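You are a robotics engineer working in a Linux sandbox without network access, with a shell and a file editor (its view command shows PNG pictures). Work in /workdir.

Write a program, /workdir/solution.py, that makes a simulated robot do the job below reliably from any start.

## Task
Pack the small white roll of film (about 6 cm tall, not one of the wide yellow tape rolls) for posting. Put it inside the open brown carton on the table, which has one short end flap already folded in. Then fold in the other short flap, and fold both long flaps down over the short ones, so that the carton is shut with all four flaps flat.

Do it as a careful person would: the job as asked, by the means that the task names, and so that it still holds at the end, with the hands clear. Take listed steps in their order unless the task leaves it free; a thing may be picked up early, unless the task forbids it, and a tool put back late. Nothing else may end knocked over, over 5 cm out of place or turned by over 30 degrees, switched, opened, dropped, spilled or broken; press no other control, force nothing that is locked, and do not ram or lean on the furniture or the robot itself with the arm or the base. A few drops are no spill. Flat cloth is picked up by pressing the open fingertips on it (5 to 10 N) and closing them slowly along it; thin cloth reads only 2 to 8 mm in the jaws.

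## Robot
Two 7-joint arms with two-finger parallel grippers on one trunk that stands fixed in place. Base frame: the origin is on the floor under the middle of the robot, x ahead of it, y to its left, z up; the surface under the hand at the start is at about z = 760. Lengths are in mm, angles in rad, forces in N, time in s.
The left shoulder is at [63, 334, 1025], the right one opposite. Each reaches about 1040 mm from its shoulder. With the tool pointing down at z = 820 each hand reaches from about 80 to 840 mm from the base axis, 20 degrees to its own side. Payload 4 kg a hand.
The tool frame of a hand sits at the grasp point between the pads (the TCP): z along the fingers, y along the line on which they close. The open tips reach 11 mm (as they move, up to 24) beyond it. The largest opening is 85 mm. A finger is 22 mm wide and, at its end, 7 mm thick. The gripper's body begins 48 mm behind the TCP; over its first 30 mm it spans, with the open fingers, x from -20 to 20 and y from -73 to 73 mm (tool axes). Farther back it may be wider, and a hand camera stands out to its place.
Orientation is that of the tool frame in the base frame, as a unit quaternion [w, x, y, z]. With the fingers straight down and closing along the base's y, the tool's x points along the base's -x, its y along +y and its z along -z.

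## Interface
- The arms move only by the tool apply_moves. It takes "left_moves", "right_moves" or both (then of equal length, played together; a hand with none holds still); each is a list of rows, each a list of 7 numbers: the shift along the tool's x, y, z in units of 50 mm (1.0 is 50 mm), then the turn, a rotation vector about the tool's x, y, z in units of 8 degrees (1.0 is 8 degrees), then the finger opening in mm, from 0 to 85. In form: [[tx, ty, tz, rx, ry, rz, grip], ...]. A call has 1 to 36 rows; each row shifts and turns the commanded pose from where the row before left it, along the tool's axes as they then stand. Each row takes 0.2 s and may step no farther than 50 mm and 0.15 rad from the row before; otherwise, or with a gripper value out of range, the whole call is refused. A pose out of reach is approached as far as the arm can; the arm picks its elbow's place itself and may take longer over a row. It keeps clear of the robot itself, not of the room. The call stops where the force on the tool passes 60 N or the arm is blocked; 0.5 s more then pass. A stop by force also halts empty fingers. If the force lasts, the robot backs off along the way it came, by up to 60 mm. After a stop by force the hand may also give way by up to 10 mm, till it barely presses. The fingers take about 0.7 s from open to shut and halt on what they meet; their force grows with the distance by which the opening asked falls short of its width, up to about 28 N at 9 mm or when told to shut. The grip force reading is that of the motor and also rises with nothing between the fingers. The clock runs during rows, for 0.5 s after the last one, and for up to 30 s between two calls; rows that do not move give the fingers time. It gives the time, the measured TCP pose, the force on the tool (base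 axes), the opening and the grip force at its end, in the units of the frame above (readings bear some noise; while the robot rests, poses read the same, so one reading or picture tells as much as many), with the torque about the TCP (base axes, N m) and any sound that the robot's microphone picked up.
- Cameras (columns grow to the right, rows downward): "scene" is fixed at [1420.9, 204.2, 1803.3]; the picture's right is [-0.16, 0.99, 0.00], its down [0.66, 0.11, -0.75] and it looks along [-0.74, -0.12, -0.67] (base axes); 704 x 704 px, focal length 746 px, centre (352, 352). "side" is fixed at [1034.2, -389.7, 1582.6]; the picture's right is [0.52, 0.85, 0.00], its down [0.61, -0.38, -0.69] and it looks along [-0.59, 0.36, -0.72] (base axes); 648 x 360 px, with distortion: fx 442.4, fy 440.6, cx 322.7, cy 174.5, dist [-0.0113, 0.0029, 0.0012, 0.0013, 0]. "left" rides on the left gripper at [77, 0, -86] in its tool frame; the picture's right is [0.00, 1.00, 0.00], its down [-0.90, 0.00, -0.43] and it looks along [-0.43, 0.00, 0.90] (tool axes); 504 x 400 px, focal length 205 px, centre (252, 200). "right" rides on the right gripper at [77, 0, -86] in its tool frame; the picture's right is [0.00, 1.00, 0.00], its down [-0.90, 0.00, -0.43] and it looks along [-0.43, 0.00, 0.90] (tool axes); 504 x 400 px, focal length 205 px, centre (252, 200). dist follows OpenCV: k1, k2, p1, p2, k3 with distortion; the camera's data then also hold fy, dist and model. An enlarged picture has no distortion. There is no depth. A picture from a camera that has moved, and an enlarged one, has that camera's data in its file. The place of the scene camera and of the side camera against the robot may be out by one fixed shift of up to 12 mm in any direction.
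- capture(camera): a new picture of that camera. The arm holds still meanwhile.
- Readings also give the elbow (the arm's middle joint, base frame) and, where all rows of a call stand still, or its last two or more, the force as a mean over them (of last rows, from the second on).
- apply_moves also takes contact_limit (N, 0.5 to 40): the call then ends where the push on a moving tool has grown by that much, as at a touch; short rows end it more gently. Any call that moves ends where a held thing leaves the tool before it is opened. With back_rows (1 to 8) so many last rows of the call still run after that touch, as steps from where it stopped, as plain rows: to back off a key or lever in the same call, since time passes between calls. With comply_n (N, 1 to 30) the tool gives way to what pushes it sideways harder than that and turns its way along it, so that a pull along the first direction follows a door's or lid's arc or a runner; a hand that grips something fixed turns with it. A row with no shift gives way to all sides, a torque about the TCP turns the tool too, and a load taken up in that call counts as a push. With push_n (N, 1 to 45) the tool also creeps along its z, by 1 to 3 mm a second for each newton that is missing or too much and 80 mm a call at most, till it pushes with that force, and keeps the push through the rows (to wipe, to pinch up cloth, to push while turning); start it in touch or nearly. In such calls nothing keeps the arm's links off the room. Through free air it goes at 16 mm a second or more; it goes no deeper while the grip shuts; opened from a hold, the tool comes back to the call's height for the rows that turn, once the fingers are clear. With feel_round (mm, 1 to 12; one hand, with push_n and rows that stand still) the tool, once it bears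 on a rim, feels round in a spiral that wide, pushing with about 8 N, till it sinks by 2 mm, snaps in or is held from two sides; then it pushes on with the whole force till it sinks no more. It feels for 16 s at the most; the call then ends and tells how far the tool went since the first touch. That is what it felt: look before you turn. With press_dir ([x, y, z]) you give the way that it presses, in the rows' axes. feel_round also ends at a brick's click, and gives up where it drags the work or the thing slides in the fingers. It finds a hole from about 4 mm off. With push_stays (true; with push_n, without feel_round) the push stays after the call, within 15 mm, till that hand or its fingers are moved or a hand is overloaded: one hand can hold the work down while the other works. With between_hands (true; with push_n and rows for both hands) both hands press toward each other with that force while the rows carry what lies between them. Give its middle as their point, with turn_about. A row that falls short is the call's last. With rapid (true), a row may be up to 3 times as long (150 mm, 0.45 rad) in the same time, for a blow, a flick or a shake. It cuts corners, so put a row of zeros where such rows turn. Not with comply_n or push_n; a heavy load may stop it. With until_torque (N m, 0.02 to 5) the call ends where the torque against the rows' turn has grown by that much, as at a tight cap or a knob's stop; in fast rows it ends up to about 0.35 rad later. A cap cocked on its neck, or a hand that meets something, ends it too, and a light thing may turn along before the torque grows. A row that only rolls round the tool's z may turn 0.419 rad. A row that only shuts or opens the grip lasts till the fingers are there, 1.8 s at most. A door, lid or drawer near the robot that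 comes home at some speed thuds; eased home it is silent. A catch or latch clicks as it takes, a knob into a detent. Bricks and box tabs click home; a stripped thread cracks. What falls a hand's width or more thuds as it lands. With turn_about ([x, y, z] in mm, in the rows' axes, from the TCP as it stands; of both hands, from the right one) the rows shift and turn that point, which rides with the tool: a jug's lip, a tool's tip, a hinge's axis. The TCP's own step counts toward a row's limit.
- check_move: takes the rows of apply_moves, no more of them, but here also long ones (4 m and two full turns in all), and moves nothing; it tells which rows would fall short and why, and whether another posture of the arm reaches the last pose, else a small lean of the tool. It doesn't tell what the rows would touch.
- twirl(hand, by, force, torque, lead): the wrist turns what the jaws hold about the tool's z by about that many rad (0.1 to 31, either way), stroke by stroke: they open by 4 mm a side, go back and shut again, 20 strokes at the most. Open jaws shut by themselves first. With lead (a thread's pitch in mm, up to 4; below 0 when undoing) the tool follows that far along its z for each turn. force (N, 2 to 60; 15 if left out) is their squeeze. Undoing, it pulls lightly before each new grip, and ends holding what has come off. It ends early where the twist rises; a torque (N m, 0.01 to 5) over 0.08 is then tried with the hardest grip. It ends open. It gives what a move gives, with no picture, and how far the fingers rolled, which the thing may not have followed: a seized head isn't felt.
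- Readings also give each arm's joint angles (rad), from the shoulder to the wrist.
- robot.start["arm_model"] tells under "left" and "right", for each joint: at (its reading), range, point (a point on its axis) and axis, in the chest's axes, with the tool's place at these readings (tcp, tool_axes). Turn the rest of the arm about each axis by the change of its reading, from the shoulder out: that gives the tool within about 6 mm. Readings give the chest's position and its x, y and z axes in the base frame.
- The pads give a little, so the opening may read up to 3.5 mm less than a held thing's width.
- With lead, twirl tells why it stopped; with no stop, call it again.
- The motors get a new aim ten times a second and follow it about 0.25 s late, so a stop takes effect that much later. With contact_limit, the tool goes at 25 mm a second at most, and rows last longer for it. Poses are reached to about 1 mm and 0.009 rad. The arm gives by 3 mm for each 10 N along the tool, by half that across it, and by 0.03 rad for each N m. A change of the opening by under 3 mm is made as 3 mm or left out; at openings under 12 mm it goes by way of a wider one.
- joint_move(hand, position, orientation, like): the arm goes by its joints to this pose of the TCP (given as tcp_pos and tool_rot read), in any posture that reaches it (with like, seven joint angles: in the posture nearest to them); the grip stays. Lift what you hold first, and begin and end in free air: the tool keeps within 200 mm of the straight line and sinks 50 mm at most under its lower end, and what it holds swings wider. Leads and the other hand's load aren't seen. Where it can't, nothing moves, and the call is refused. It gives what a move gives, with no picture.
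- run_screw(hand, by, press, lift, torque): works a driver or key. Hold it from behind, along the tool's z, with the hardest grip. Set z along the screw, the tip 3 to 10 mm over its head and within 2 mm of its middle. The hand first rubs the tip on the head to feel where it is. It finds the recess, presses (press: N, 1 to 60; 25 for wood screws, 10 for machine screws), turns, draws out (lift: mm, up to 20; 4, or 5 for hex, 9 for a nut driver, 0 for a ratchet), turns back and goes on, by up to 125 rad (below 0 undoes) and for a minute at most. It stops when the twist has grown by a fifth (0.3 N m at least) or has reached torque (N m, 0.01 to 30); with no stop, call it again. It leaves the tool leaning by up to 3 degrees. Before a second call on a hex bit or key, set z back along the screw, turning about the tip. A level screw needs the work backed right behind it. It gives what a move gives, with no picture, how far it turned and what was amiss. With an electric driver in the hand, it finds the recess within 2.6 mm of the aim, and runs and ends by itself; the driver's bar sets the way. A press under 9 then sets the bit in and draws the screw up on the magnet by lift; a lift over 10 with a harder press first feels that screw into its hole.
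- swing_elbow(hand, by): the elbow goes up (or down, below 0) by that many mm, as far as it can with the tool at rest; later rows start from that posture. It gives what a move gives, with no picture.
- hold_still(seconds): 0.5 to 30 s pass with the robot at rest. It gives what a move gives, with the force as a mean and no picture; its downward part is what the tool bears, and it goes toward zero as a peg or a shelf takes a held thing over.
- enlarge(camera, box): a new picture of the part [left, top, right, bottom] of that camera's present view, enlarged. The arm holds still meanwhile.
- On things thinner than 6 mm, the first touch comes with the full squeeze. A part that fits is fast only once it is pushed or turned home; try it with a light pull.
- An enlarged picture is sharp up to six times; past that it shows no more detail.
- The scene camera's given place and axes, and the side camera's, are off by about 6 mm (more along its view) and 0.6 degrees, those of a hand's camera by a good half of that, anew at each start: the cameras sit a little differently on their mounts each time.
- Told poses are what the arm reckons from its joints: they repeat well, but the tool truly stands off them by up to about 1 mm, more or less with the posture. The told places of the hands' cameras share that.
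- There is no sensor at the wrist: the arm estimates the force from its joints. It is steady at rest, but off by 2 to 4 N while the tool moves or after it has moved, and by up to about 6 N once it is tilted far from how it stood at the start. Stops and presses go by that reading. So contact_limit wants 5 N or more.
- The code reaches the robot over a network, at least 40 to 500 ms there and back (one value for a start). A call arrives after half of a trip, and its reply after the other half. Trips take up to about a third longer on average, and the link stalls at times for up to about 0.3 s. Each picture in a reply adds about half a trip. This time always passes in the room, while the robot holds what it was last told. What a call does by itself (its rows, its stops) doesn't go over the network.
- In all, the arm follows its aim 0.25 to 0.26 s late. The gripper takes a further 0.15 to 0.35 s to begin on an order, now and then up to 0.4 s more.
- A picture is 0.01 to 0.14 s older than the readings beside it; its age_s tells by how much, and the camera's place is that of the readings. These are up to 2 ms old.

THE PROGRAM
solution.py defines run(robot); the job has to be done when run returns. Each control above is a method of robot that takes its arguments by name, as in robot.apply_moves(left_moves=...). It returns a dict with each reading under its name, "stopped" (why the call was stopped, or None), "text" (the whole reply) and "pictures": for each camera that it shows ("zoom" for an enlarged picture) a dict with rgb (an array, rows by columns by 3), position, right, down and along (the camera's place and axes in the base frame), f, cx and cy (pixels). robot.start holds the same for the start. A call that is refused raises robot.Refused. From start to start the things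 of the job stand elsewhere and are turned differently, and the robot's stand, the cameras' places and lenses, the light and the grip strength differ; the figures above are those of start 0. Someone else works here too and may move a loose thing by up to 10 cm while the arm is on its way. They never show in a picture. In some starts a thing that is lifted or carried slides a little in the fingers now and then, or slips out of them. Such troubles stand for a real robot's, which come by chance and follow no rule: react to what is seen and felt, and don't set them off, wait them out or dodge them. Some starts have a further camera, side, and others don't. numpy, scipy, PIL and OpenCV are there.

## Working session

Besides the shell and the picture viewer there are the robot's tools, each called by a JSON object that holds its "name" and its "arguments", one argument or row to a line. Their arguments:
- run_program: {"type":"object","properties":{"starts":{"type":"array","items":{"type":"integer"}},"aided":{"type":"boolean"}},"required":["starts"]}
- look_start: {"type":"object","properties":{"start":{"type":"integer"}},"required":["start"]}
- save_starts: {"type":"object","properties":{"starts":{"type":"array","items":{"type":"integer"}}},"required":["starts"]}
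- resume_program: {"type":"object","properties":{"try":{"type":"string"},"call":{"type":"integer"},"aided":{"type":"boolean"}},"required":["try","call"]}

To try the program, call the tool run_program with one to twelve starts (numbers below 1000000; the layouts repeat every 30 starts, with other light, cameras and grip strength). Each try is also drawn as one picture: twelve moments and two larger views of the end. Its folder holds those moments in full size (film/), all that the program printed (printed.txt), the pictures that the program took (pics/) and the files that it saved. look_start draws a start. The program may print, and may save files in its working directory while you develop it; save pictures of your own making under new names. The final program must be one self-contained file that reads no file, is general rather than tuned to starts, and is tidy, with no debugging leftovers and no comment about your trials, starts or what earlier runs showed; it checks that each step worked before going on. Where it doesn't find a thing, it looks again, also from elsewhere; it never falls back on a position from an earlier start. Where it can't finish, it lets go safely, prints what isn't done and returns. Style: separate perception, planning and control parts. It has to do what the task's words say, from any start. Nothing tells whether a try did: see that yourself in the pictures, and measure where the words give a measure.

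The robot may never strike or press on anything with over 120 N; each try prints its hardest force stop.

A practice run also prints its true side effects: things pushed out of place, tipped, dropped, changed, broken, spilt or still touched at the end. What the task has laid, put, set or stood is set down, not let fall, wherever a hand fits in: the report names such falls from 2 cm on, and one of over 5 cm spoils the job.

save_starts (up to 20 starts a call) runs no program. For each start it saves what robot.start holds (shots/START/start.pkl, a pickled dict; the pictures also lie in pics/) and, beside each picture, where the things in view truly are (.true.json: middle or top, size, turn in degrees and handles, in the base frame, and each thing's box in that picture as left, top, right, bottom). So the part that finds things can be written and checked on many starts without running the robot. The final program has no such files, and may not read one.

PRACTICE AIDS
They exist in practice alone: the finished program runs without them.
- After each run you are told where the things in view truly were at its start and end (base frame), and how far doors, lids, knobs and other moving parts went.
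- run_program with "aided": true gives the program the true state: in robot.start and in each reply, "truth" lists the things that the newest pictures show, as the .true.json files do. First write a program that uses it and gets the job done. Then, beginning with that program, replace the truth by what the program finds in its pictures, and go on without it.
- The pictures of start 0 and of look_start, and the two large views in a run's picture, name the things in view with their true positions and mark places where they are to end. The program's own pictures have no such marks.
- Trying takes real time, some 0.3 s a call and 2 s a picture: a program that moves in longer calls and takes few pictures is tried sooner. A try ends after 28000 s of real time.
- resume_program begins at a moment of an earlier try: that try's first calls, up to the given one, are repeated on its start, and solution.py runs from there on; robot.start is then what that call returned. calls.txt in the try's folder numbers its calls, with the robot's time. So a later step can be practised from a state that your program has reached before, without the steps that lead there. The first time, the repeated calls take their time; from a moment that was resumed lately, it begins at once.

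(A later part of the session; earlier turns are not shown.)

{"name": "run_program", "arguments": {
  "starts": [150,151,152,153,154,155,156,157,158,159]
}}

```text
start 150: the program ran to its end; ended at 253 s after 94 calls; force stops 0; side effects: none; picture: runs/032_start150/film.png
truly, at the start (base frame, mm): white film roll middle [678.0, 415.0, 792.0], turned -90.0 degrees; mailer carton middle [407.0, -222.0, 796.0], turned 118.0 degrees; mailer carton left flap middle [483.0, -362.0, 893.0], turned to 7.0 degrees (shut -90.0, open 60.0); mailer carton front flap middle [520.0, -161.0, 897.0], turned to 6.0 degrees (shut -90.0, open 60.0); mailer carton back flap middle [296.0, -282.0, 898.0], turned to 4.0 degrees (shut -90.0, open 60.0); black divider board middle [472.0, 397.0, 835.0], turned -112.0 degrees; yellow parcel tape middle [336.0, 434.0, 784.0], turned -90.0 degrees; mat grip pack middle [470.0, 434.0, 776.0], turned -93.0 degrees; white ballpoint pen middle [383.0, 491.0, 766.0], turned -93.0 degrees; mat grip pack middle [471.0, 390.0, 776.0], turned -93.0 degrees; amber parcel tape middle [318.0, 329.0, 782.0], turned -90.0 degrees; black grip box middle [497.0, 367.0, 797.0], turned -93.0 degrees; mat grip pack middle [461.0, 346.0, 776.0], turned -93.0 degrees; mat grip pack middle [463.0, 301.0, 776.0], turned -93.0 degrees; white ballpoint pen middle [533.0, 472.0, 766.0], turned -91.0 degrees; orange crayon marker middle [559.0, 356.0, 774.0], turned 177.0 degrees
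truly, at the end (base frame, mm): white film roll middle [415.0, -250.0, 797.0], turned -157.0 degrees; mailer carton middle [407.0, -222.0, 796.0], turned 118.0 degrees; mailer carton left flap middle [450.0, -302.0, 832.0], turned to -90.0 degrees (shut -90.0, open 60.0); mailer carton front flap middle [461.0, -193.0, 837.0], turned to -90.0 degrees (shut -90.0, open 60.0); mailer carton back flap middle [353.0, -251.0, 837.0], turned to -90.0 degrees (shut -90.0, open 60.0); yellow parcel tape middle [336.0, 434.0, 784.0], turned -90.0 degrees; white ballpoint pen middle [383.0, 491.0, 766.0], turned -93.0 degrees; black divider board middle [472.0, 397.0, 835.0], turned -112.0 degrees
truly, parts that move: mailer carton left flap turns from -90 (shut) to 60 (open) degrees: 7 at the start, -90 to 7 on the way, -90 at the end; mailer carton front flap turns from -90 (shut) to 60 (open) degrees: 6 at the start, -90 to 6.1 on the way, -90 at the end; mailer carton back flap turns from -90 (shut) to 60 (open) degrees: 4 at the start, -90 to 4 on the way, -90 at the end; mailer carton right flap turns from -90 (shut) to 60 (open) degrees: -90 at the start, -90 to -90 on the way, -90 at the end; stapler arm turns from 0 (shut) to 9 (open) degrees: -0 at the start, -0 to -0 on the way, -0 at the end
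The roll is packed and the carton is shut.

start 151: the program ran to its end; ended at 299 s after 127 calls; force stops 0; side effects: none; picture: runs/032_start151/film.png
truly, at the start (base frame, mm): white film roll middle [778.0, 315.0, 792.0], turned -90.0 degrees; mailer carton middle [646.0, -229.0, 796.0], turned 13.0 degrees; mailer carton left flap middle [491.0, -266.0, 893.0], turned to 7.0 degrees (shut -90.0, open 60.0); mailer carton front flap middle [675.0, -354.0, 897.0], turned to 6.0 degrees (shut -90.0, open 60.0); mailer carton back flap middle [617.0, -106.0, 898.0], turned to 4.0 degrees (shut -90.0, open 60.0); dispatch pad middle [470.0, 30.0, 764.0], turned -94.0 degrees; amber parcel tape middle [418.0, 229.0, 782.0], turned -90.0 degrees; mat grip pack middle [563.0, 201.0, 776.0], turned -93.0 degrees; black divider board middle [572.0, 297.0, 835.0], turned -112.0 degrees; mat grip pack middle [561.0, 246.0, 776.0], turned -93.0 degrees; shipping label middle [605.0, 15.0, 761.0], its own corners [[564.0, -48.0, 761.0], [640.0, -52.0, 761.0], [646.0, 78.0, 761.0], [570.0, 82.0, 761.0]], 100% lying open; mat grip pack middle [569.0, 245.0, 768.0], turned -93.0 degrees; black grip box middle [597.0, 267.0, 797.0], turned -93.0 degrees; mat grip pack middle [571.0, 290.0, 776.0], turned -93.0 degrees; yellow parcel tape middle [436.0, 334.0, 784.0], turned -90.0 degrees; orange crayon marker middle [659.0, 256.0, 774.0], turned 177.0 degrees
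truly, at the end (base frame, mm): white film roll middle [591.0, -242.0, 797.0], turned -156.0 degrees; mailer carton middle [646.0, -229.0, 796.0], turned 13.0 degrees; mailer carton left flap middle [558.0, -250.0, 832.0], turned to -90.0 degrees (shut -90.0, open 60.0); mailer carton front flap middle [660.0, -289.0, 837.0], turned to -90.0 degrees (shut -90.0, open 60.0); mailer carton back flap middle [632.0, -169.0, 837.0], turned to -90.0 degrees (shut -90.0, open 60.0)
truly, parts that move: mailer carton left flap turns from -90 (shut) to 60 (open) degrees: 7 at the start, -90 to 7 on the way, -90 at the end; mailer carton front flap turns from -90 (shut) to 60 (open) degrees: 6 at the start, -90 to 6.1 on the way, -90 at the end; mailer carton back flap turns from -90 (shut) to 60 (open) degrees: 4 at the start, -90 to 4 on the way, -90 at the end; mailer carton right flap turns from -90 (shut) to 60 (open) degrees: -90 at the start, -90 to -90 on the way, -90 at the end; stapler arm turns from 0 (shut) to 9 (open) degrees: -0 at the start, -0 to -0 on the way, -0 at the end
The roll is packed and the carton is shut.

start 152: the program ran to its end; ended at 295 s after 126 calls; force stops 0; side effects: none; picture: runs/032_start152/film.png
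truly, at the start (base frame, mm): white film roll middle [778.0, 315.0, 792.0], turned -90.0 degrees; mailer carton middle [517.0, -249.0, 796.0], turned 139.0 degrees; mailer carton left flap middle [638.0, -353.0, 893.0], turned to 7.0 degrees (shut -90.0, open 60.0); mailer carton front flap middle [601.0, -152.0, 897.0], turned to 6.0 degrees (shut -90.0, open 60.0); mailer carton back flap middle [434.0, -345.0, 898.0], turned to 4.0 degrees (shut -90.0, open 60.0); mailer carton right flap middle [448.0, -190.0, 832.0], turned to -90.0 degrees (shut -90.0, open 60.0); dispatch pad middle [470.0, 30.0, 764.0], turned -94.0 degrees; shipping label middle [605.0, 15.0, 761.0], its own corners [[564.0, -48.0, 761.0], [640.0, -52.0, 761.0], [646.0, 78.0, 761.0], [570.0, 82.0, 761.0]], 100% lying open; amber parcel tape middle [418.0, 229.0, 782.0], turned -90.0 degrees; mat grip pack middle [563.0, 201.0, 776.0], turned -93.0 degrees; black divider board middle [572.0, 297.0, 835.0], turned -112.0 degrees
truly, at the end (base frame, mm): white film roll middle [543.0, -282.0, 797.0], turned 166.0 degrees; mailer carton middle [517.0, -249.0, 796.0], turned 139.0 degrees; mailer carton left flap middle [586.0, -309.0, 832.0], turned to -90.0 degrees (shut -90.0, open 60.0); mailer carton front flap middle [557.0, -203.0, 837.0], turned to -90.0 degrees (shut -90.0, open 60.0); mailer carton back flap middle [477.0, -296.0, 837.0], turned to -90.0 degrees (shut -90.0, open 60.0)
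truly, parts that move: mailer carton left flap turns from -90 (shut) to 60 (open) degrees: 7 at the start, -90 to 7 on the way, -90 at the end; mailer carton front flap turns from -90 (shut) to 60 (open) degrees: 6 at the start, -90 to 6.1 on the way, -90 at the end; mailer carton back flap turns from -90 (shut) to 60 (open) degrees: 4 at the start, -90 to 4 on the way, -90 at the end; mailer carton right flap turns from -90 (shut) to 60 (open) degrees: -90 at the start, -90 to -90 on the way, -90 at the end; stapler arm turns from 0 (shut) to 9 (open) degrees: -0 at the start, -0 to -0 on the way, -0 at the end
The roll is packed and the carton is shut.

start 153: the program ran to its end; ended at 316 s after 125 calls; force stops 0; side effects: none; picture: runs/032_start153/film.png
truly, at the start (base frame, mm): white film roll middle [778.0, 415.0, 792.0], turned -90.0 degrees; mailer carton middle [575.0, -383.0, 796.0], turned 132.0 degrees; mailer carton left flap middle [682.0, -501.0, 893.0], turned to 7.0 degrees (shut -90.0, open 60.0); mailer carton front flap middle [670.0, -297.0, 897.0], turned to 6.0 degrees (shut -90.0, open 60.0); mailer carton back flap middle [482.0, -468.0, 898.0], turned to 4.0 degrees (shut -90.0, open 60.0); black divider board middle [572.0, 397.0, 835.0], turned -112.0 degrees; yellow parcel tape middle [436.0, 434.0, 784.0], turned -90.0 degrees; mat grip pack middle [570.0, 434.0, 776.0], turned -93.0 degrees; mat grip pack middle [571.0, 390.0, 776.0], turned -93.0 degrees; white ballpoint pen middle [483.0, 491.0, 766.0], turned -93.0 degrees; black grip box middle [597.0, 367.0, 797.0], turned -93.0 degrees; mat grip pack middle [561.0, 346.0, 776.0], turned -93.0 degrees; white ballpoint pen middle [633.0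, 472.0, 766.0], turned -91.0 degrees; amber parcel tape middle [418.0, 329.0, 782.0], turned -90.0 degrees; mat grip pack middle [563.0, 301.0, 776.0], turned -93.0 degrees; mat grip pack middle [559.0, 301.0, 768.0], turned -93.0 degrees
truly, at the end (base frame, mm): white film roll middle [599.0, -411.0, 797.0], turned 172.0 degrees; mailer carton middle [575.0, -383.0, 796.0], turned 132.0 degrees; mailer carton left flap middle [636.0, -450.0, 832.0], turned to -90.0 degrees (shut -90.0, open 60.0); mailer carton front flap middle [621.0, -342.0, 837.0], turned to -90.0 degrees (shut -90.0, open 60.0); mailer carton back flap middle [530.0, -425.0, 837.0], turned to -90.0 degrees (shut -90.0, open 60.0)
truly, parts that move: mailer carton left flap turns from -90 (shut) to 60 (open) degrees: 7 at the start, -90 to 7 on the way, -90 at the end; mailer carton front flap turns from -90 (shut) to 60 (open) degrees: 6 at the start, -90 to 6.1 on the way, -90 at the end; mailer carton back flap turns from -90 (shut) to 60 (open) degrees: 4 at the start, -90 to 4 on the way, -90 at the end; mailer carton right flap turns from -90 (shut) to 60 (open) degrees: -90 at the start, -90 to -90 on the way, -90 at the end; stapler arm turns from 0 (shut) to 9 (open) degrees: -0 at the start, -0 to -0 on the way, -0 at the end
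The roll is packed and the carton is shut.

start 154: the program ran to its end; ended at 308 s after 125 calls; force stops 0; side effects: none; picture: runs/032_start154/film.png
truly, at the start (base frame, mm): white film roll middle [778.0, 315.0, 792.0], turned -90.0 degrees; mailer carton middle [483.0, -303.0, 796.0], turned -114.0 degrees; mailer carton left flap middle [548.0, -158.0, 893.0], turned to 7.0 degrees (shut -90.0, open 60.0); mailer carton front flap middle [366.0, -250.0, 897.0], turned to 6.0 degrees (shut -90.0, open 60.0); mailer carton back flap middle [598.0, -355.0, 898.0], turned to 4.0 degrees (shut -90.0, open 60.0); mailer carton right flap middle [446.0, -386.0, 832.0], turned to -90.0 degrees (shut -90.0, open 60.0); dispatch pad middle [470.0, 30.0, 764.0], turned -94.0 degrees; shipping label middle [605.0, 15.0, 761.0], its own corners [[564.0, -48.0, 761.0], [640.0, -52.0, 761.0], [646.0, 78.0, 761.0], [570.0, 82.0, 761.0]], 100% lying open; amber parcel tape middle [418.0, 229.0, 782.0], turned -90.0 degrees; mat grip pack middle [563.0, 201.0, 776.0], turned -93.0 degrees; black divider board middle [572.0, 297.0, 835.0], turned -111.0 degrees
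truly, at the end (base frame, mm): white film roll middle [502.0, -247.0, 797.0], turned -137.0 degrees; mailer carton middle [483.0, -303.0, 796.0], turned -114.0 degrees; mailer carton left flap middle [520.0, -220.0, 832.0], turned to -90.0 degrees (shut -90.0, open 60.0); mailer carton front flap middle [427.0, -278.0, 837.0], turned to -90.0 degrees (shut -90.0, open 60.0); mailer carton back flap middle [539.0, -328.0, 837.0], turned to -90.0 degrees (shut -90.0, open 60.0); mailer carton right flap middle [446.0, -386.0, 832.0], turned to -90.0 degrees (shut -90.0, open 60.0)
truly, parts that move: mailer carton left flap turns from -90 (shut) to 60 (open) degrees: 7 at the start, -90 to 7 on the way, -90 at the end; mailer carton front flap turns from -90 (shut) to 60 (open) degrees: 6 at the start, -90 to 6.1 on the way, -90 at the end; mailer carton back flap turns from -90 (shut) to 60 (open) degrees: 4 at the start, -90 to 4 on the way, -90 at the end; mailer carton right flap turns from -90 (shut) to 60 (open) degrees: -90 at the start, -90 to -90 on the way, -90 at the end; stapler arm turns from 0 (shut) to 9 (open) degrees: -0 at the start, -0 to -0 on the way, -0 at the end
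The roll is packed and the carton is shut.

start 155: the program ran to its end; ended at 325 s after 125 calls; force stops 0; side effects: none; picture: runs/032_start155/film.png
truly, at the start (base frame, mm): white film roll middle [828.0, 265.0, 792.0], turned -90.0 degrees; mailer carton middle [586.0, -319.0, 796.0], turned 72.0 degrees; mailer carton left flap middle [536.0, -471.0, 893.0], turned to 7.0 degrees (shut -90.0, open 60.0); mailer carton front flap middle [708.0, -359.0, 897.0], turned to 6.0 degrees (shut -90.0, open 60.0); mailer carton back flap middle [466.0, -280.0, 898.0], turned to 4.0 degrees (shut -90.0, open 60.0); dispatch pad middle [520.0, -20.0, 764.0], turned -94.0 degrees; shipping label middle [655.0, -35.0, 761.0], its own corners [[614.0, -98.0, 761.0], [690.0, -102.0, 761.0], [696.0, 28.0, 761.0], [620.0, 32.0, 761.0]], 100% lying open; mailer carton right flap middle [614.0, -233.0, 832.0], turned to -90.0 degrees (shut -90.0, open 60.0); mat grip pack middle [613.0, 151.0, 776.0], turned -93.0 degrees; black divider board middle [622.0, 247.0, 835.0], turned -112.0 degrees; amber parcel tape middle [468.0, 179.0, 782.0], turned -90.0 degrees; mat grip pack middle [611.0, 196.0, 776.0], turned -93.0 degrees; mat grip pack middle [619.0, 195.0, 768.0], turned -93.0 degrees; black grip box middle [647.0, 217.0, 797.0], turned -93.0 degrees; mat grip pack middle [621.0, 240.0, 776.0], turned -93.0 degrees; mat grip pack middle [617.0, 240.0, 768.0], turned -93.0 degrees
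truly, at the end (base frame, mm): white film roll middle [571.0, -378.0, 797.0], turned -59.0 degrees; mailer carton middle [586.0, -319.0, 796.0], turned 72.0 degrees; mailer carton left flap middle [558.0, -406.0, 832.0], turned to -90.0 degrees (shut -90.0, open 60.0); mailer carton front flap middle [645.0, -338.0, 837.0], turned to -90.0 degrees (shut -90.0, open 60.0); mailer carton back flap middle [528.0, -300.0, 837.0], turned to -90.0 degrees (shut -90.0, open 60.0)
truly, parts that move: mailer carton left flap turns from -90 (shut) to 60 (open) degrees: 7 at the start, -90 to 7 on the way, -90 at the end; mailer carton front flap turns from -90 (shut) to 60 (open) degrees: 6 at the start, -90 to 6.1 on the way, -90 at the end; mailer carton back flap turns from -90 (shut) to 60 (open) degrees: 4 at the start, -90 to 4 on the way, -90 at the end; mailer carton right flap turns from -90 (shut) to 60 (open) degrees: -90 at the start, -90 to -90 on the way, -90 at the end; stapler arm turns from 0 (shut) to 9 (open) degrees: -0 at the start, -0 to -0 on the way, -0 at the end; parcel scale tare button slides from 0 (shut) to 2 (open) mm: -0 at the start, -0 to -0 on the way, -0 at the end
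The roll is packed and the carton is shut.

start 156: the program ran to its end; ended at 306 s after 125 calls; force stops 0; side effects: none; picture: runs/032_start156/film.png
truly, at the start (base frame, mm): white film roll middle [828.0, 215.0, 792.0], turned -90.0 degrees; mailer carton middle [575.0, -354.0, 796.0], turned 165.0 degrees; mailer carton left flap middle [729.0, -396.0, 893.0], turned to 7.0 degrees (shut -90.0, open 60.0); mailer carton front flap middle [609.0, -230.0, 897.0], turned to 6.0 degrees (shut -90.0, open 60.0); mailer carton back flap middle [542.0, -476.0, 898.0], turned to 4.0 degrees (shut -90.0, open 60.0); dispatch pad middle [520.0, -70.0, 764.0], turned -94.0 degrees; black divider board middle [622.0, 197.0, 835.0], turned -111.0 degrees; mat grip pack middle [613.0, 101.0, 776.0], turned -93.0 degrees; amber parcel tape middle [468.0, 129.0, 782.0], turned -90.0 degrees; shipping label middle [655.0, -85.0, 761.0], its own corners [[614.0, -148.0, 761.0], [690.0, -152.0, 761.0], [696.0, -22.0, 761.0], [620.0, -18.0, 761.0]], 100% lying open; mat grip pack middle [611.0, 146.0, 776.0], turned -93.0 degrees; mat grip pack middle [619.0, 145.0, 768.0], turned -93.0 degrees; black grip box middle [647.0, 167.0, 797.0], turned -93.0 degrees; mat grip pack middle [621.0, 190.0, 776.0], turned -93.0 degrees; mailer carton right flap middle [487.0, -330.0, 832.0], turned to -90.0 degrees (shut -90.0, open 60.0); mat grip pack middle [617.0, 190.0, 768.0], turned -93.0 degrees
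truly, at the end (base frame, mm): white film roll middle [602.0, -386.0, 797.0], turned -134.0 degrees; mailer carton middle [575.0, -354.0, 796.0], turned 165.0 degrees; mailer carton left flap middle [663.0, -378.0, 832.0], turned to -90.0 degrees (shut -90.0, open 60.0); mailer carton front flap middle [591.0, -295.0, 837.0], turned to -90.0 degrees (shut -90.0, open 60.0); mailer carton back flap middle [559.0, -413.0, 837.0], turned to -90.0 degrees (shut -90.0, open 60.0)
truly, parts that move: mailer carton left flap turns from -90 (shut) to 60 (open) degrees: 7 at the start, -90 to 7 on the way, -90 at the end; mailer carton front flap turns from -90 (shut) to 60 (open) degrees: 6 at the start, -90 to 6.1 on the way, -90 at the end; mailer carton back flap turns from -90 (shut) to 60 (open) degrees: 4 at the start, -90 to 4 on the way, -90 at the end; mailer carton right flap turns from -90 (shut) to 60 (open) degrees: -90 at the start, -90 to -90 on the way, -90 at the end; stapler arm turns from 0 (shut) to 9 (open) degrees: -0 at the start, -0 to -0 on the way, -0 at the end; parcel scale tare button slides from 0 (shut) to 2 (open) mm: -0 at the start, -0 to -0 on the way, -0 at the end
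The roll is packed and the carton is shut.

start 157: the program ran to its end; ended at 301 s after 125 calls; force stops 0; side effects: none; picture: runs/032_start157/film.png
truly, at the start (base frame, mm): white film roll middle [878.0, 215.0, 792.0], turned -90.0 degrees; mailer carton middle [715.0, -527.0, 796.0], turned -52.0 degrees; mailer carton left flap middle [617.0, -401.0, 893.0], turned to 7.0 degrees (shut -90.0, open 60.0); mailer carton front flap middle [614.0, -606.0, 897.0], turned to 6.0 degrees (shut -90.0, open 60.0); mailer carton back flap middle [814.0, -449.0, 898.0], turned to 4.0 degrees (shut -90.0, open 60.0); white ballpoint pen middle [582.0, 291.0, 766.0], turned -93.0 degrees; yellow parcel tape middle [536.0, 234.0, 784.0], turned -90.0 degrees; black divider board middle [672.0, 197.0, 835.0], turned -111.0 degrees; mat grip pack middle [669.0, 235.0, 776.0], turned -93.0 degrees; white ballpoint pen middle [732.0, 273.0, 766.0], turned -91.0 degrees; grey doormat middle [768.0, 607.0, 775.0], its own corners [[384.0, 901.0, 730.0], [380.0, 383.0, 731.0], [1163.0, 326.0, 778.0], [1179.0, 811.0, 778.0]], 100% lying open; mat grip pack middle [671.0, 190.0, 776.0], turned -93.0 degrees; grey doormat middle [777.0, 603.0, 770.0], its own corners [[390.0, 898.0, 729.0], [385.0, 380.0, 729.0], [1169.0, 325.0, 773.0], [1186.0, 810.0, 773.0]], 100% lying open; amber parcel tape middle [518.0, 129.0, 782.0], turned -90.0 degrees; black grip box middle [697.0, 167.0, 797.0], turned -93.0 degrees; mat grip pack middle [661.0, 146.0, 776.0], turned -93.0 degrees
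truly, at the end (base frame, mm): white film roll middle [652.0, -472.0, 797.0], turned 179.0 degrees; mailer carton middle [715.0, -527.0, 796.0], turned -52.0 degrees; mailer carton left flap middle [659.0, -455.0, 832.0], turned to -90.0 degrees (shut -90.0, open 60.0); mailer carton front flap middle [667.0, -565.0, 837.0], turned to -90.0 degrees (shut -90.0, open 60.0); mailer carton back flap middle [764.0, -489.0, 837.0], turned to -90.0 degrees (shut -90.0, open 60.0)
truly, parts that move: mailer carton left flap turns from -90 (shut) to 60 (open) degrees: 7 at the start, -90 to 7 on the way, -90 at the end; mailer carton front flap turns from -90 (shut) to 60 (open) degrees: 6 at the start, -90 to 6.1 on the way, -90 at the end; mailer carton back flap turns from -90 (shut) to 60 (open) degrees: 4 at the start, -90 to 4 on the way, -90 at the end; mailer carton right flap turns from -90 (shut) to 60 (open) degrees: -90 at the start, -90 to -90 on the way, -90 at the end; stapler arm turns from 0 (shut) to 9 (open) degrees: -0 at the start, -0 to -0 on the way, -0 at the end; parcel scale tare button slides from 0 (shut) to 2 (open) mm: -0 at the start, -0 to -0 on the way, -0 at the end
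The roll is packed and the carton is shut.

start 158: the program ran to its end; ended at 281 s after 126 calls; force stops 0; side effects: none; picture: runs/032_start158/film.png
truly, at the start (base frame, mm): white film roll middle [828.0, 315.0, 792.0], turned -90.0 degrees; mailer carton middle [595.0, -491.0, 796.0], turned -20.0 degrees; mailer carton left flap middle [446.0, -435.0, 893.0], turned to 7.0 degrees (shut -90.0, open 60.0); mailer carton front flap middle [550.0, -611.0, 897.0], turned to 6.0 degrees (shut -90.0, open 60.0); mailer carton back flap middle [639.0, -373.0, 898.0], turned to 4.0 degrees (shut -90.0, open 60.0); black divider board middle [622.0, 297.0, 835.0], turned -111.0 degrees; yellow parcel tape middle [486.0, 334.0, 784.0], turned -90.0 degrees; white ballpoint pen middle [532.0, 391.0, 766.0], turned -93.0 degrees; mat grip pack middle [619.0, 335.0, 776.0], turned -93.0 degrees; mat grip pack middle [621.0, 290.0, 776.0], turned -93.0 degrees; white ballpoint pen middle [682.0, 373.0, 766.0], turned -91.0 degrees; mailer carton right flap middle [680.0, -523.0, 832.0], turned to -90.0 degrees (shut -90.0, open 60.0); black grip box middle [647.0, 267.0, 797.0], turned -93.0 degrees; amber parcel tape middle [468.0, 229.0, 782.0], turned -90.0 degrees; mat grip pack middle [611.0, 246.0, 776.0], turned -93.0 degrees; mat grip pack middle [619.0, 245.0, 768.0], turned -93.0 degrees
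truly, at the end (base frame, mm): white film roll middle [539.0, -475.0, 797.0], turned -170.0 degrees; mailer carton middle [595.0, -491.0, 796.0], turned -20.0 degrees; mailer carton left flap middle [510.0, -459.0, 832.0], turned to -90.0 degrees (shut -90.0, open 60.0); mailer carton front flap middle [574.0, -549.0, 837.0], turned to -90.0 degrees (shut -90.0, open 60.0); mailer carton back flap middle [617.0, -433.0, 837.0], turned to -90.0 degrees (shut -90.0, open 60.0)
truly, parts that move: mailer carton left flap turns from -90 (shut) to 60 (open) degrees: 7 at the start, -90 to 7 on the way, -90 at the end; mailer carton front flap turns from -90 (shut) to 60 (open) degrees: 6 at the start, -90 to 6.1 on the way, -90 at the end; mailer carton back flap turns from -90 (shut) to 60 (open) degrees: 4 at the start, -90 to 4 on the way, -90 at the end; mailer carton right flap turns from -90 (shut) to 60 (open) degrees: -90 at the start, -90 to -90 on the way, -90 at the end; stapler arm turns from 0 (shut) to 9 (open) degrees: -0 at the start, -0 to -0 on the way, -0 at the end
The roll is packed and the carton is shut.

start 159: the program ran to its end; ended at 315 s after 126 calls; force stops 0; side effects: none; picture: runs/032_start159/film.png
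truly, at the start (base frame, mm): white film roll middle [778.0, 315.0, 792.0], turned -90.0 degrees; mailer carton middle [536.0, -285.0, 796.0], turned -157.0 degrees; mailer carton left flap middle [683.0, -224.0, 893.0], turned to 7.0 degrees (shut -90.0, open 60.0); mailer carton front flap middle [487.0, -167.0, 897.0], turned to 6.0 degrees (shut -90.0, open 60.0); mailer carton back flap middle [584.0, -402.0, 898.0], turned to 4.0 degrees (shut -90.0, open 60.0); mailer carton right flap middle [452.0, -320.0, 832.0], turned to -90.0 degrees (shut -90.0, open 60.0); dispatch pad middle [470.0, 30.0, 764.0], turned -94.0 degrees; shipping label middle [605.0, 15.0, 761.0], its own corners [[564.0, -48.0, 761.0], [640.0, -52.0, 761.0], [646.0, 78.0, 761.0], [570.0, 82.0, 761.0]], 100% lying open; mat grip pack middle [563.0, 201.0, 776.0], turned -93.0 degrees; black divider board middle [572.0, 297.0, 835.0], turned -112.0 degrees; mat grip pack middle [561.0, 246.0, 776.0], turned -93.0 degrees; amber parcel tape middle [418.0, 229.0, 782.0], turned -90.0 degrees; mat grip pack middle [569.0, 245.0, 768.0], turned -93.0 degrees; black grip box middle [597.0, 267.0, 797.0], turned -93.0 degrees; orange crayon marker middle [659.0, 256.0, 774.0], turned 177.0 degrees; mat grip pack middle [571.0, 290.0, 776.0], turned -93.0 degrees
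truly, at the end (base frame, mm): white film roll middle [580.0, -301.0, 797.0], turned -141.0 degrees; mailer carton middle [536.0, -285.0, 796.0], turned -157.0 degrees; mailer carton left flap middle [620.0, -250.0, 832.0], turned to -90.0 degrees (shut -90.0, open 60.0); mailer carton front flap middle [513.0, -228.0, 837.0], turned to -90.0 degrees (shut -90.0, open 60.0); mailer carton back flap middle [560.0, -342.0, 837.0], turned to -90.0 degrees (shut -90.0, open 60.0)
truly, parts that move: mailer carton left flap turns from -90 (shut) to 60 (open) degrees: 7 at the start, -90 to 7 on the way, -90 at the end; mailer carton front flap turns from -90 (shut) to 60 (open) degrees: 6 at the start, -90 to 6.1 on the way, -90 at the end; mailer carton back flap turns from -90 (shut) to 60 (open) degrees: 4 at the start, -90 to 4 on the way, -90 at the end; mailer carton right flap turns from -90 (shut) to 60 (open) degrees: -90 at the start, -90 to -90 on the way, -90 at the end
The roll is packed and the carton is shut.
```

```bash
cd /workdir; md5sum solution.py dev/final_v4.py; for d in runs/03[012]_start*; do n=$(grep -c slipped $d/printed.txt); m=$(grep -c 'not gripped' $d/printed.txt); [ $n$m != 00 ] && echo $d slips=$n regrip=$m; done; ls runs/031_start141/pics | grep png | head -30 | tr '\n' ' '; echo; sed -n 1,45p runs/031_start141/calls.txt | cut -c1-110
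```

```text
1991150af78112aeca5a7384adb45c14  solution.py
1991150af78112aeca5a7384adb45c14  dev/final_v4.py
runs/030_start133 slips=0 regrip=1
runs/030_start134 slips=1 regrip=0
runs/030_start137 slips=3 regrip=0
runs/031_start141 slips=0 regrip=1
runs/031_start148 slips=0 regrip=1
000_left.png 000_right.png 000_scene.png 000_side.png 005_scene.png 006_side.png 008_right.png 011_scene.png 012_side.png 016_left.png 018_left.png 024_right.png 030_left.png 033_left.png 036_left.png 056_right.png 059_right.png 065_right.png 067_right.png 074_right.png 076_right.png 082_right.png 085_right.png 088_right.png 094_right.png 107_right.png 109_right.png 113_scene.png 114_side.png 116_right.png 
1 8.0 s joint_move
2 15.9 s joint_move
3 16.0 s capture
4 16.2 s capture
5 19.1 s joint_move
6 19.2 s capture
7 23.8 s joint_move
8 23.9 s capture
9 24.1 s capture
10 40.4 s joint_move
11 42.4 s apply_moves
12 42.5 s capture
13 45.2 s apply_moves
14 45.3 s capture
15 48.4 s apply_moves
16 52.1 s joint_move
17 56.4 s joint_move
18 56.5 s capture
19 61.0 s joint_move
20 63.9 s joint_move
21 65.9 s apply_moves
22 67.2 s apply_moves
23 67.2 s capture
24 72.5 s apply_moves
25 72.6 s capture
26 74.1 s apply_moves
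27 77.1 s apply_moves
28 77.2 s capture
29 79.2 s apply_moves
30 81.0 s apply_moves
31 84.2 s apply_moves
32 87.7 s apply_moves
33 88.8 s apply_moves
34 93.8 s apply_moves
35 95.3 s apply_moves
36 96.5 s apply_moves
37 98.1 s apply_moves
38 99.8 s apply_moves
39 102.6 s apply_moves
40 107.3 s joint_move
41 111.0 s joint_move
42 112.2 s apply_moves
43 112.3 s capture
44 116.9 s apply_moves
45 117.0 s capture
```

View /workdir/runs/032_start159/film.png

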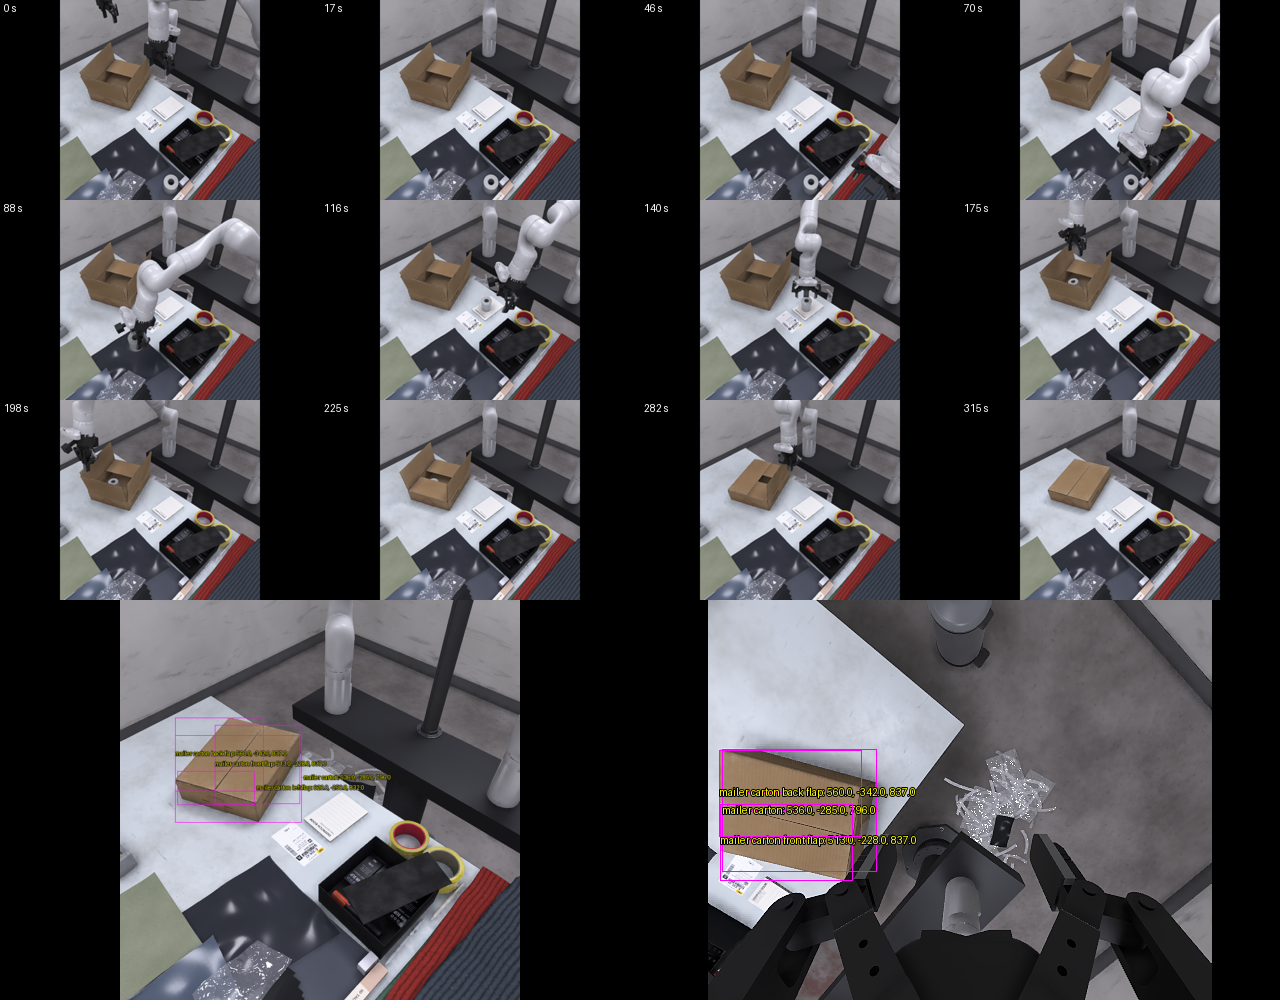

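```bash
cd /workdir; python - <<'E'
import glob,os
from PIL import Image,ImageDraw
rows=[]
for d in ('030_start133','031_start141','031_start148'):
    fs=[f for f in sorted(glob.glob(f'runs/{d}/pics/*.png')) if ('left' in f or 'right' in f) and 25<int(os.path.basename(f)[:3])<90][:11]
    rows.append(fs)
W,H=302,240
im=Image.new('RGB',(6*W,6*H))
for r,fs in enumerate(rows):
    for i,f in enumerate(fs):
        t=Image.open(f).convert('RGB').resize((W,H));ImageDraw.Draw(t).text((4,4),f.split('/')[1][-3:]+' '+os.path.basename(f),fill='yellow')
        im.paste(t,((i%6)*W,(2*r+i//6)*H))
im.save('dev/notgripped.png')
E
```

```text
(no output)
```

View /workdir/dev/notgripped.png

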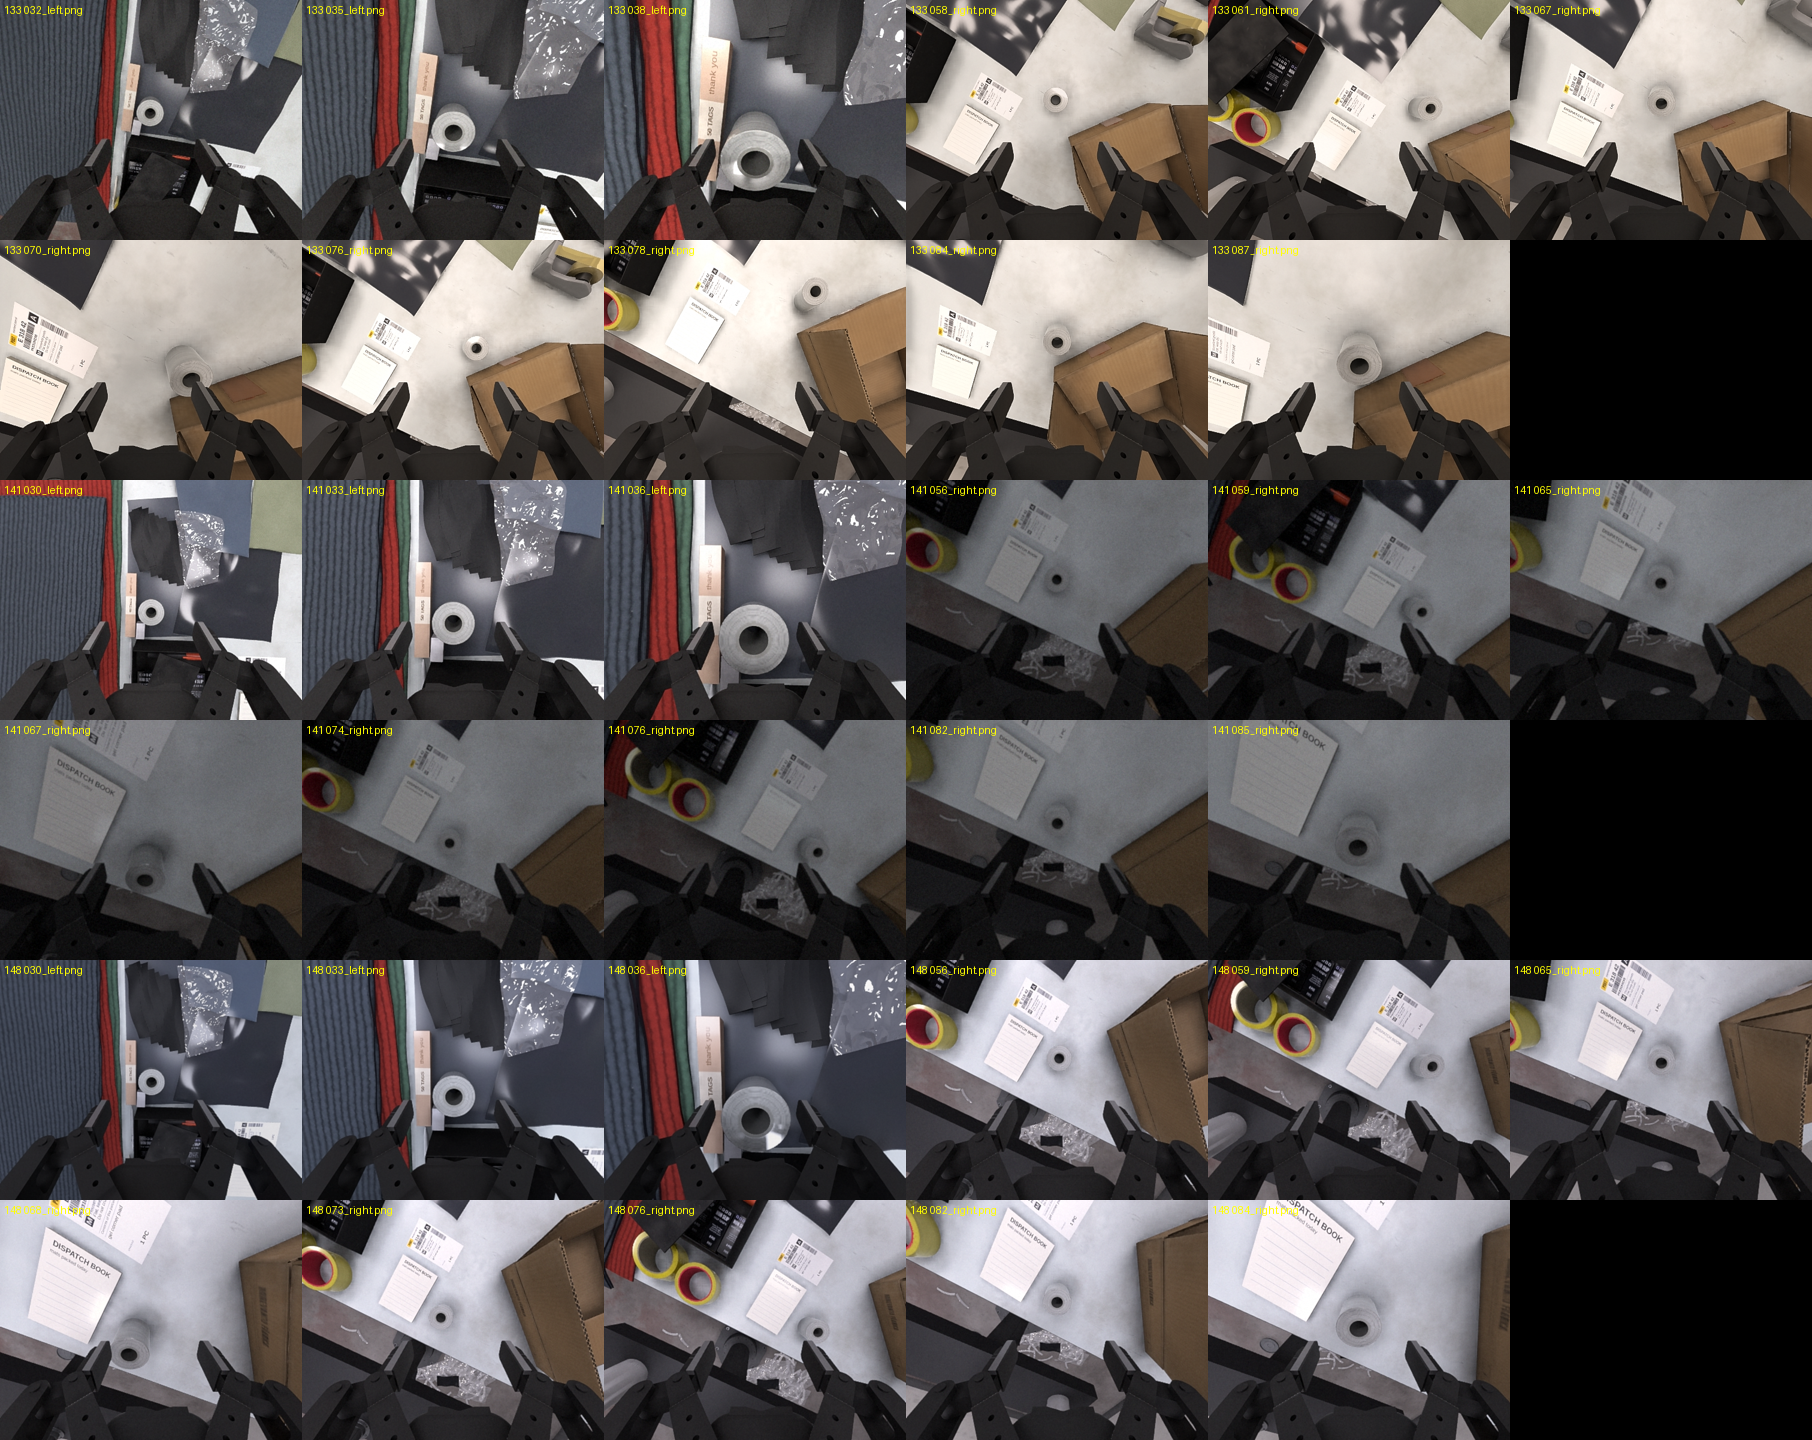

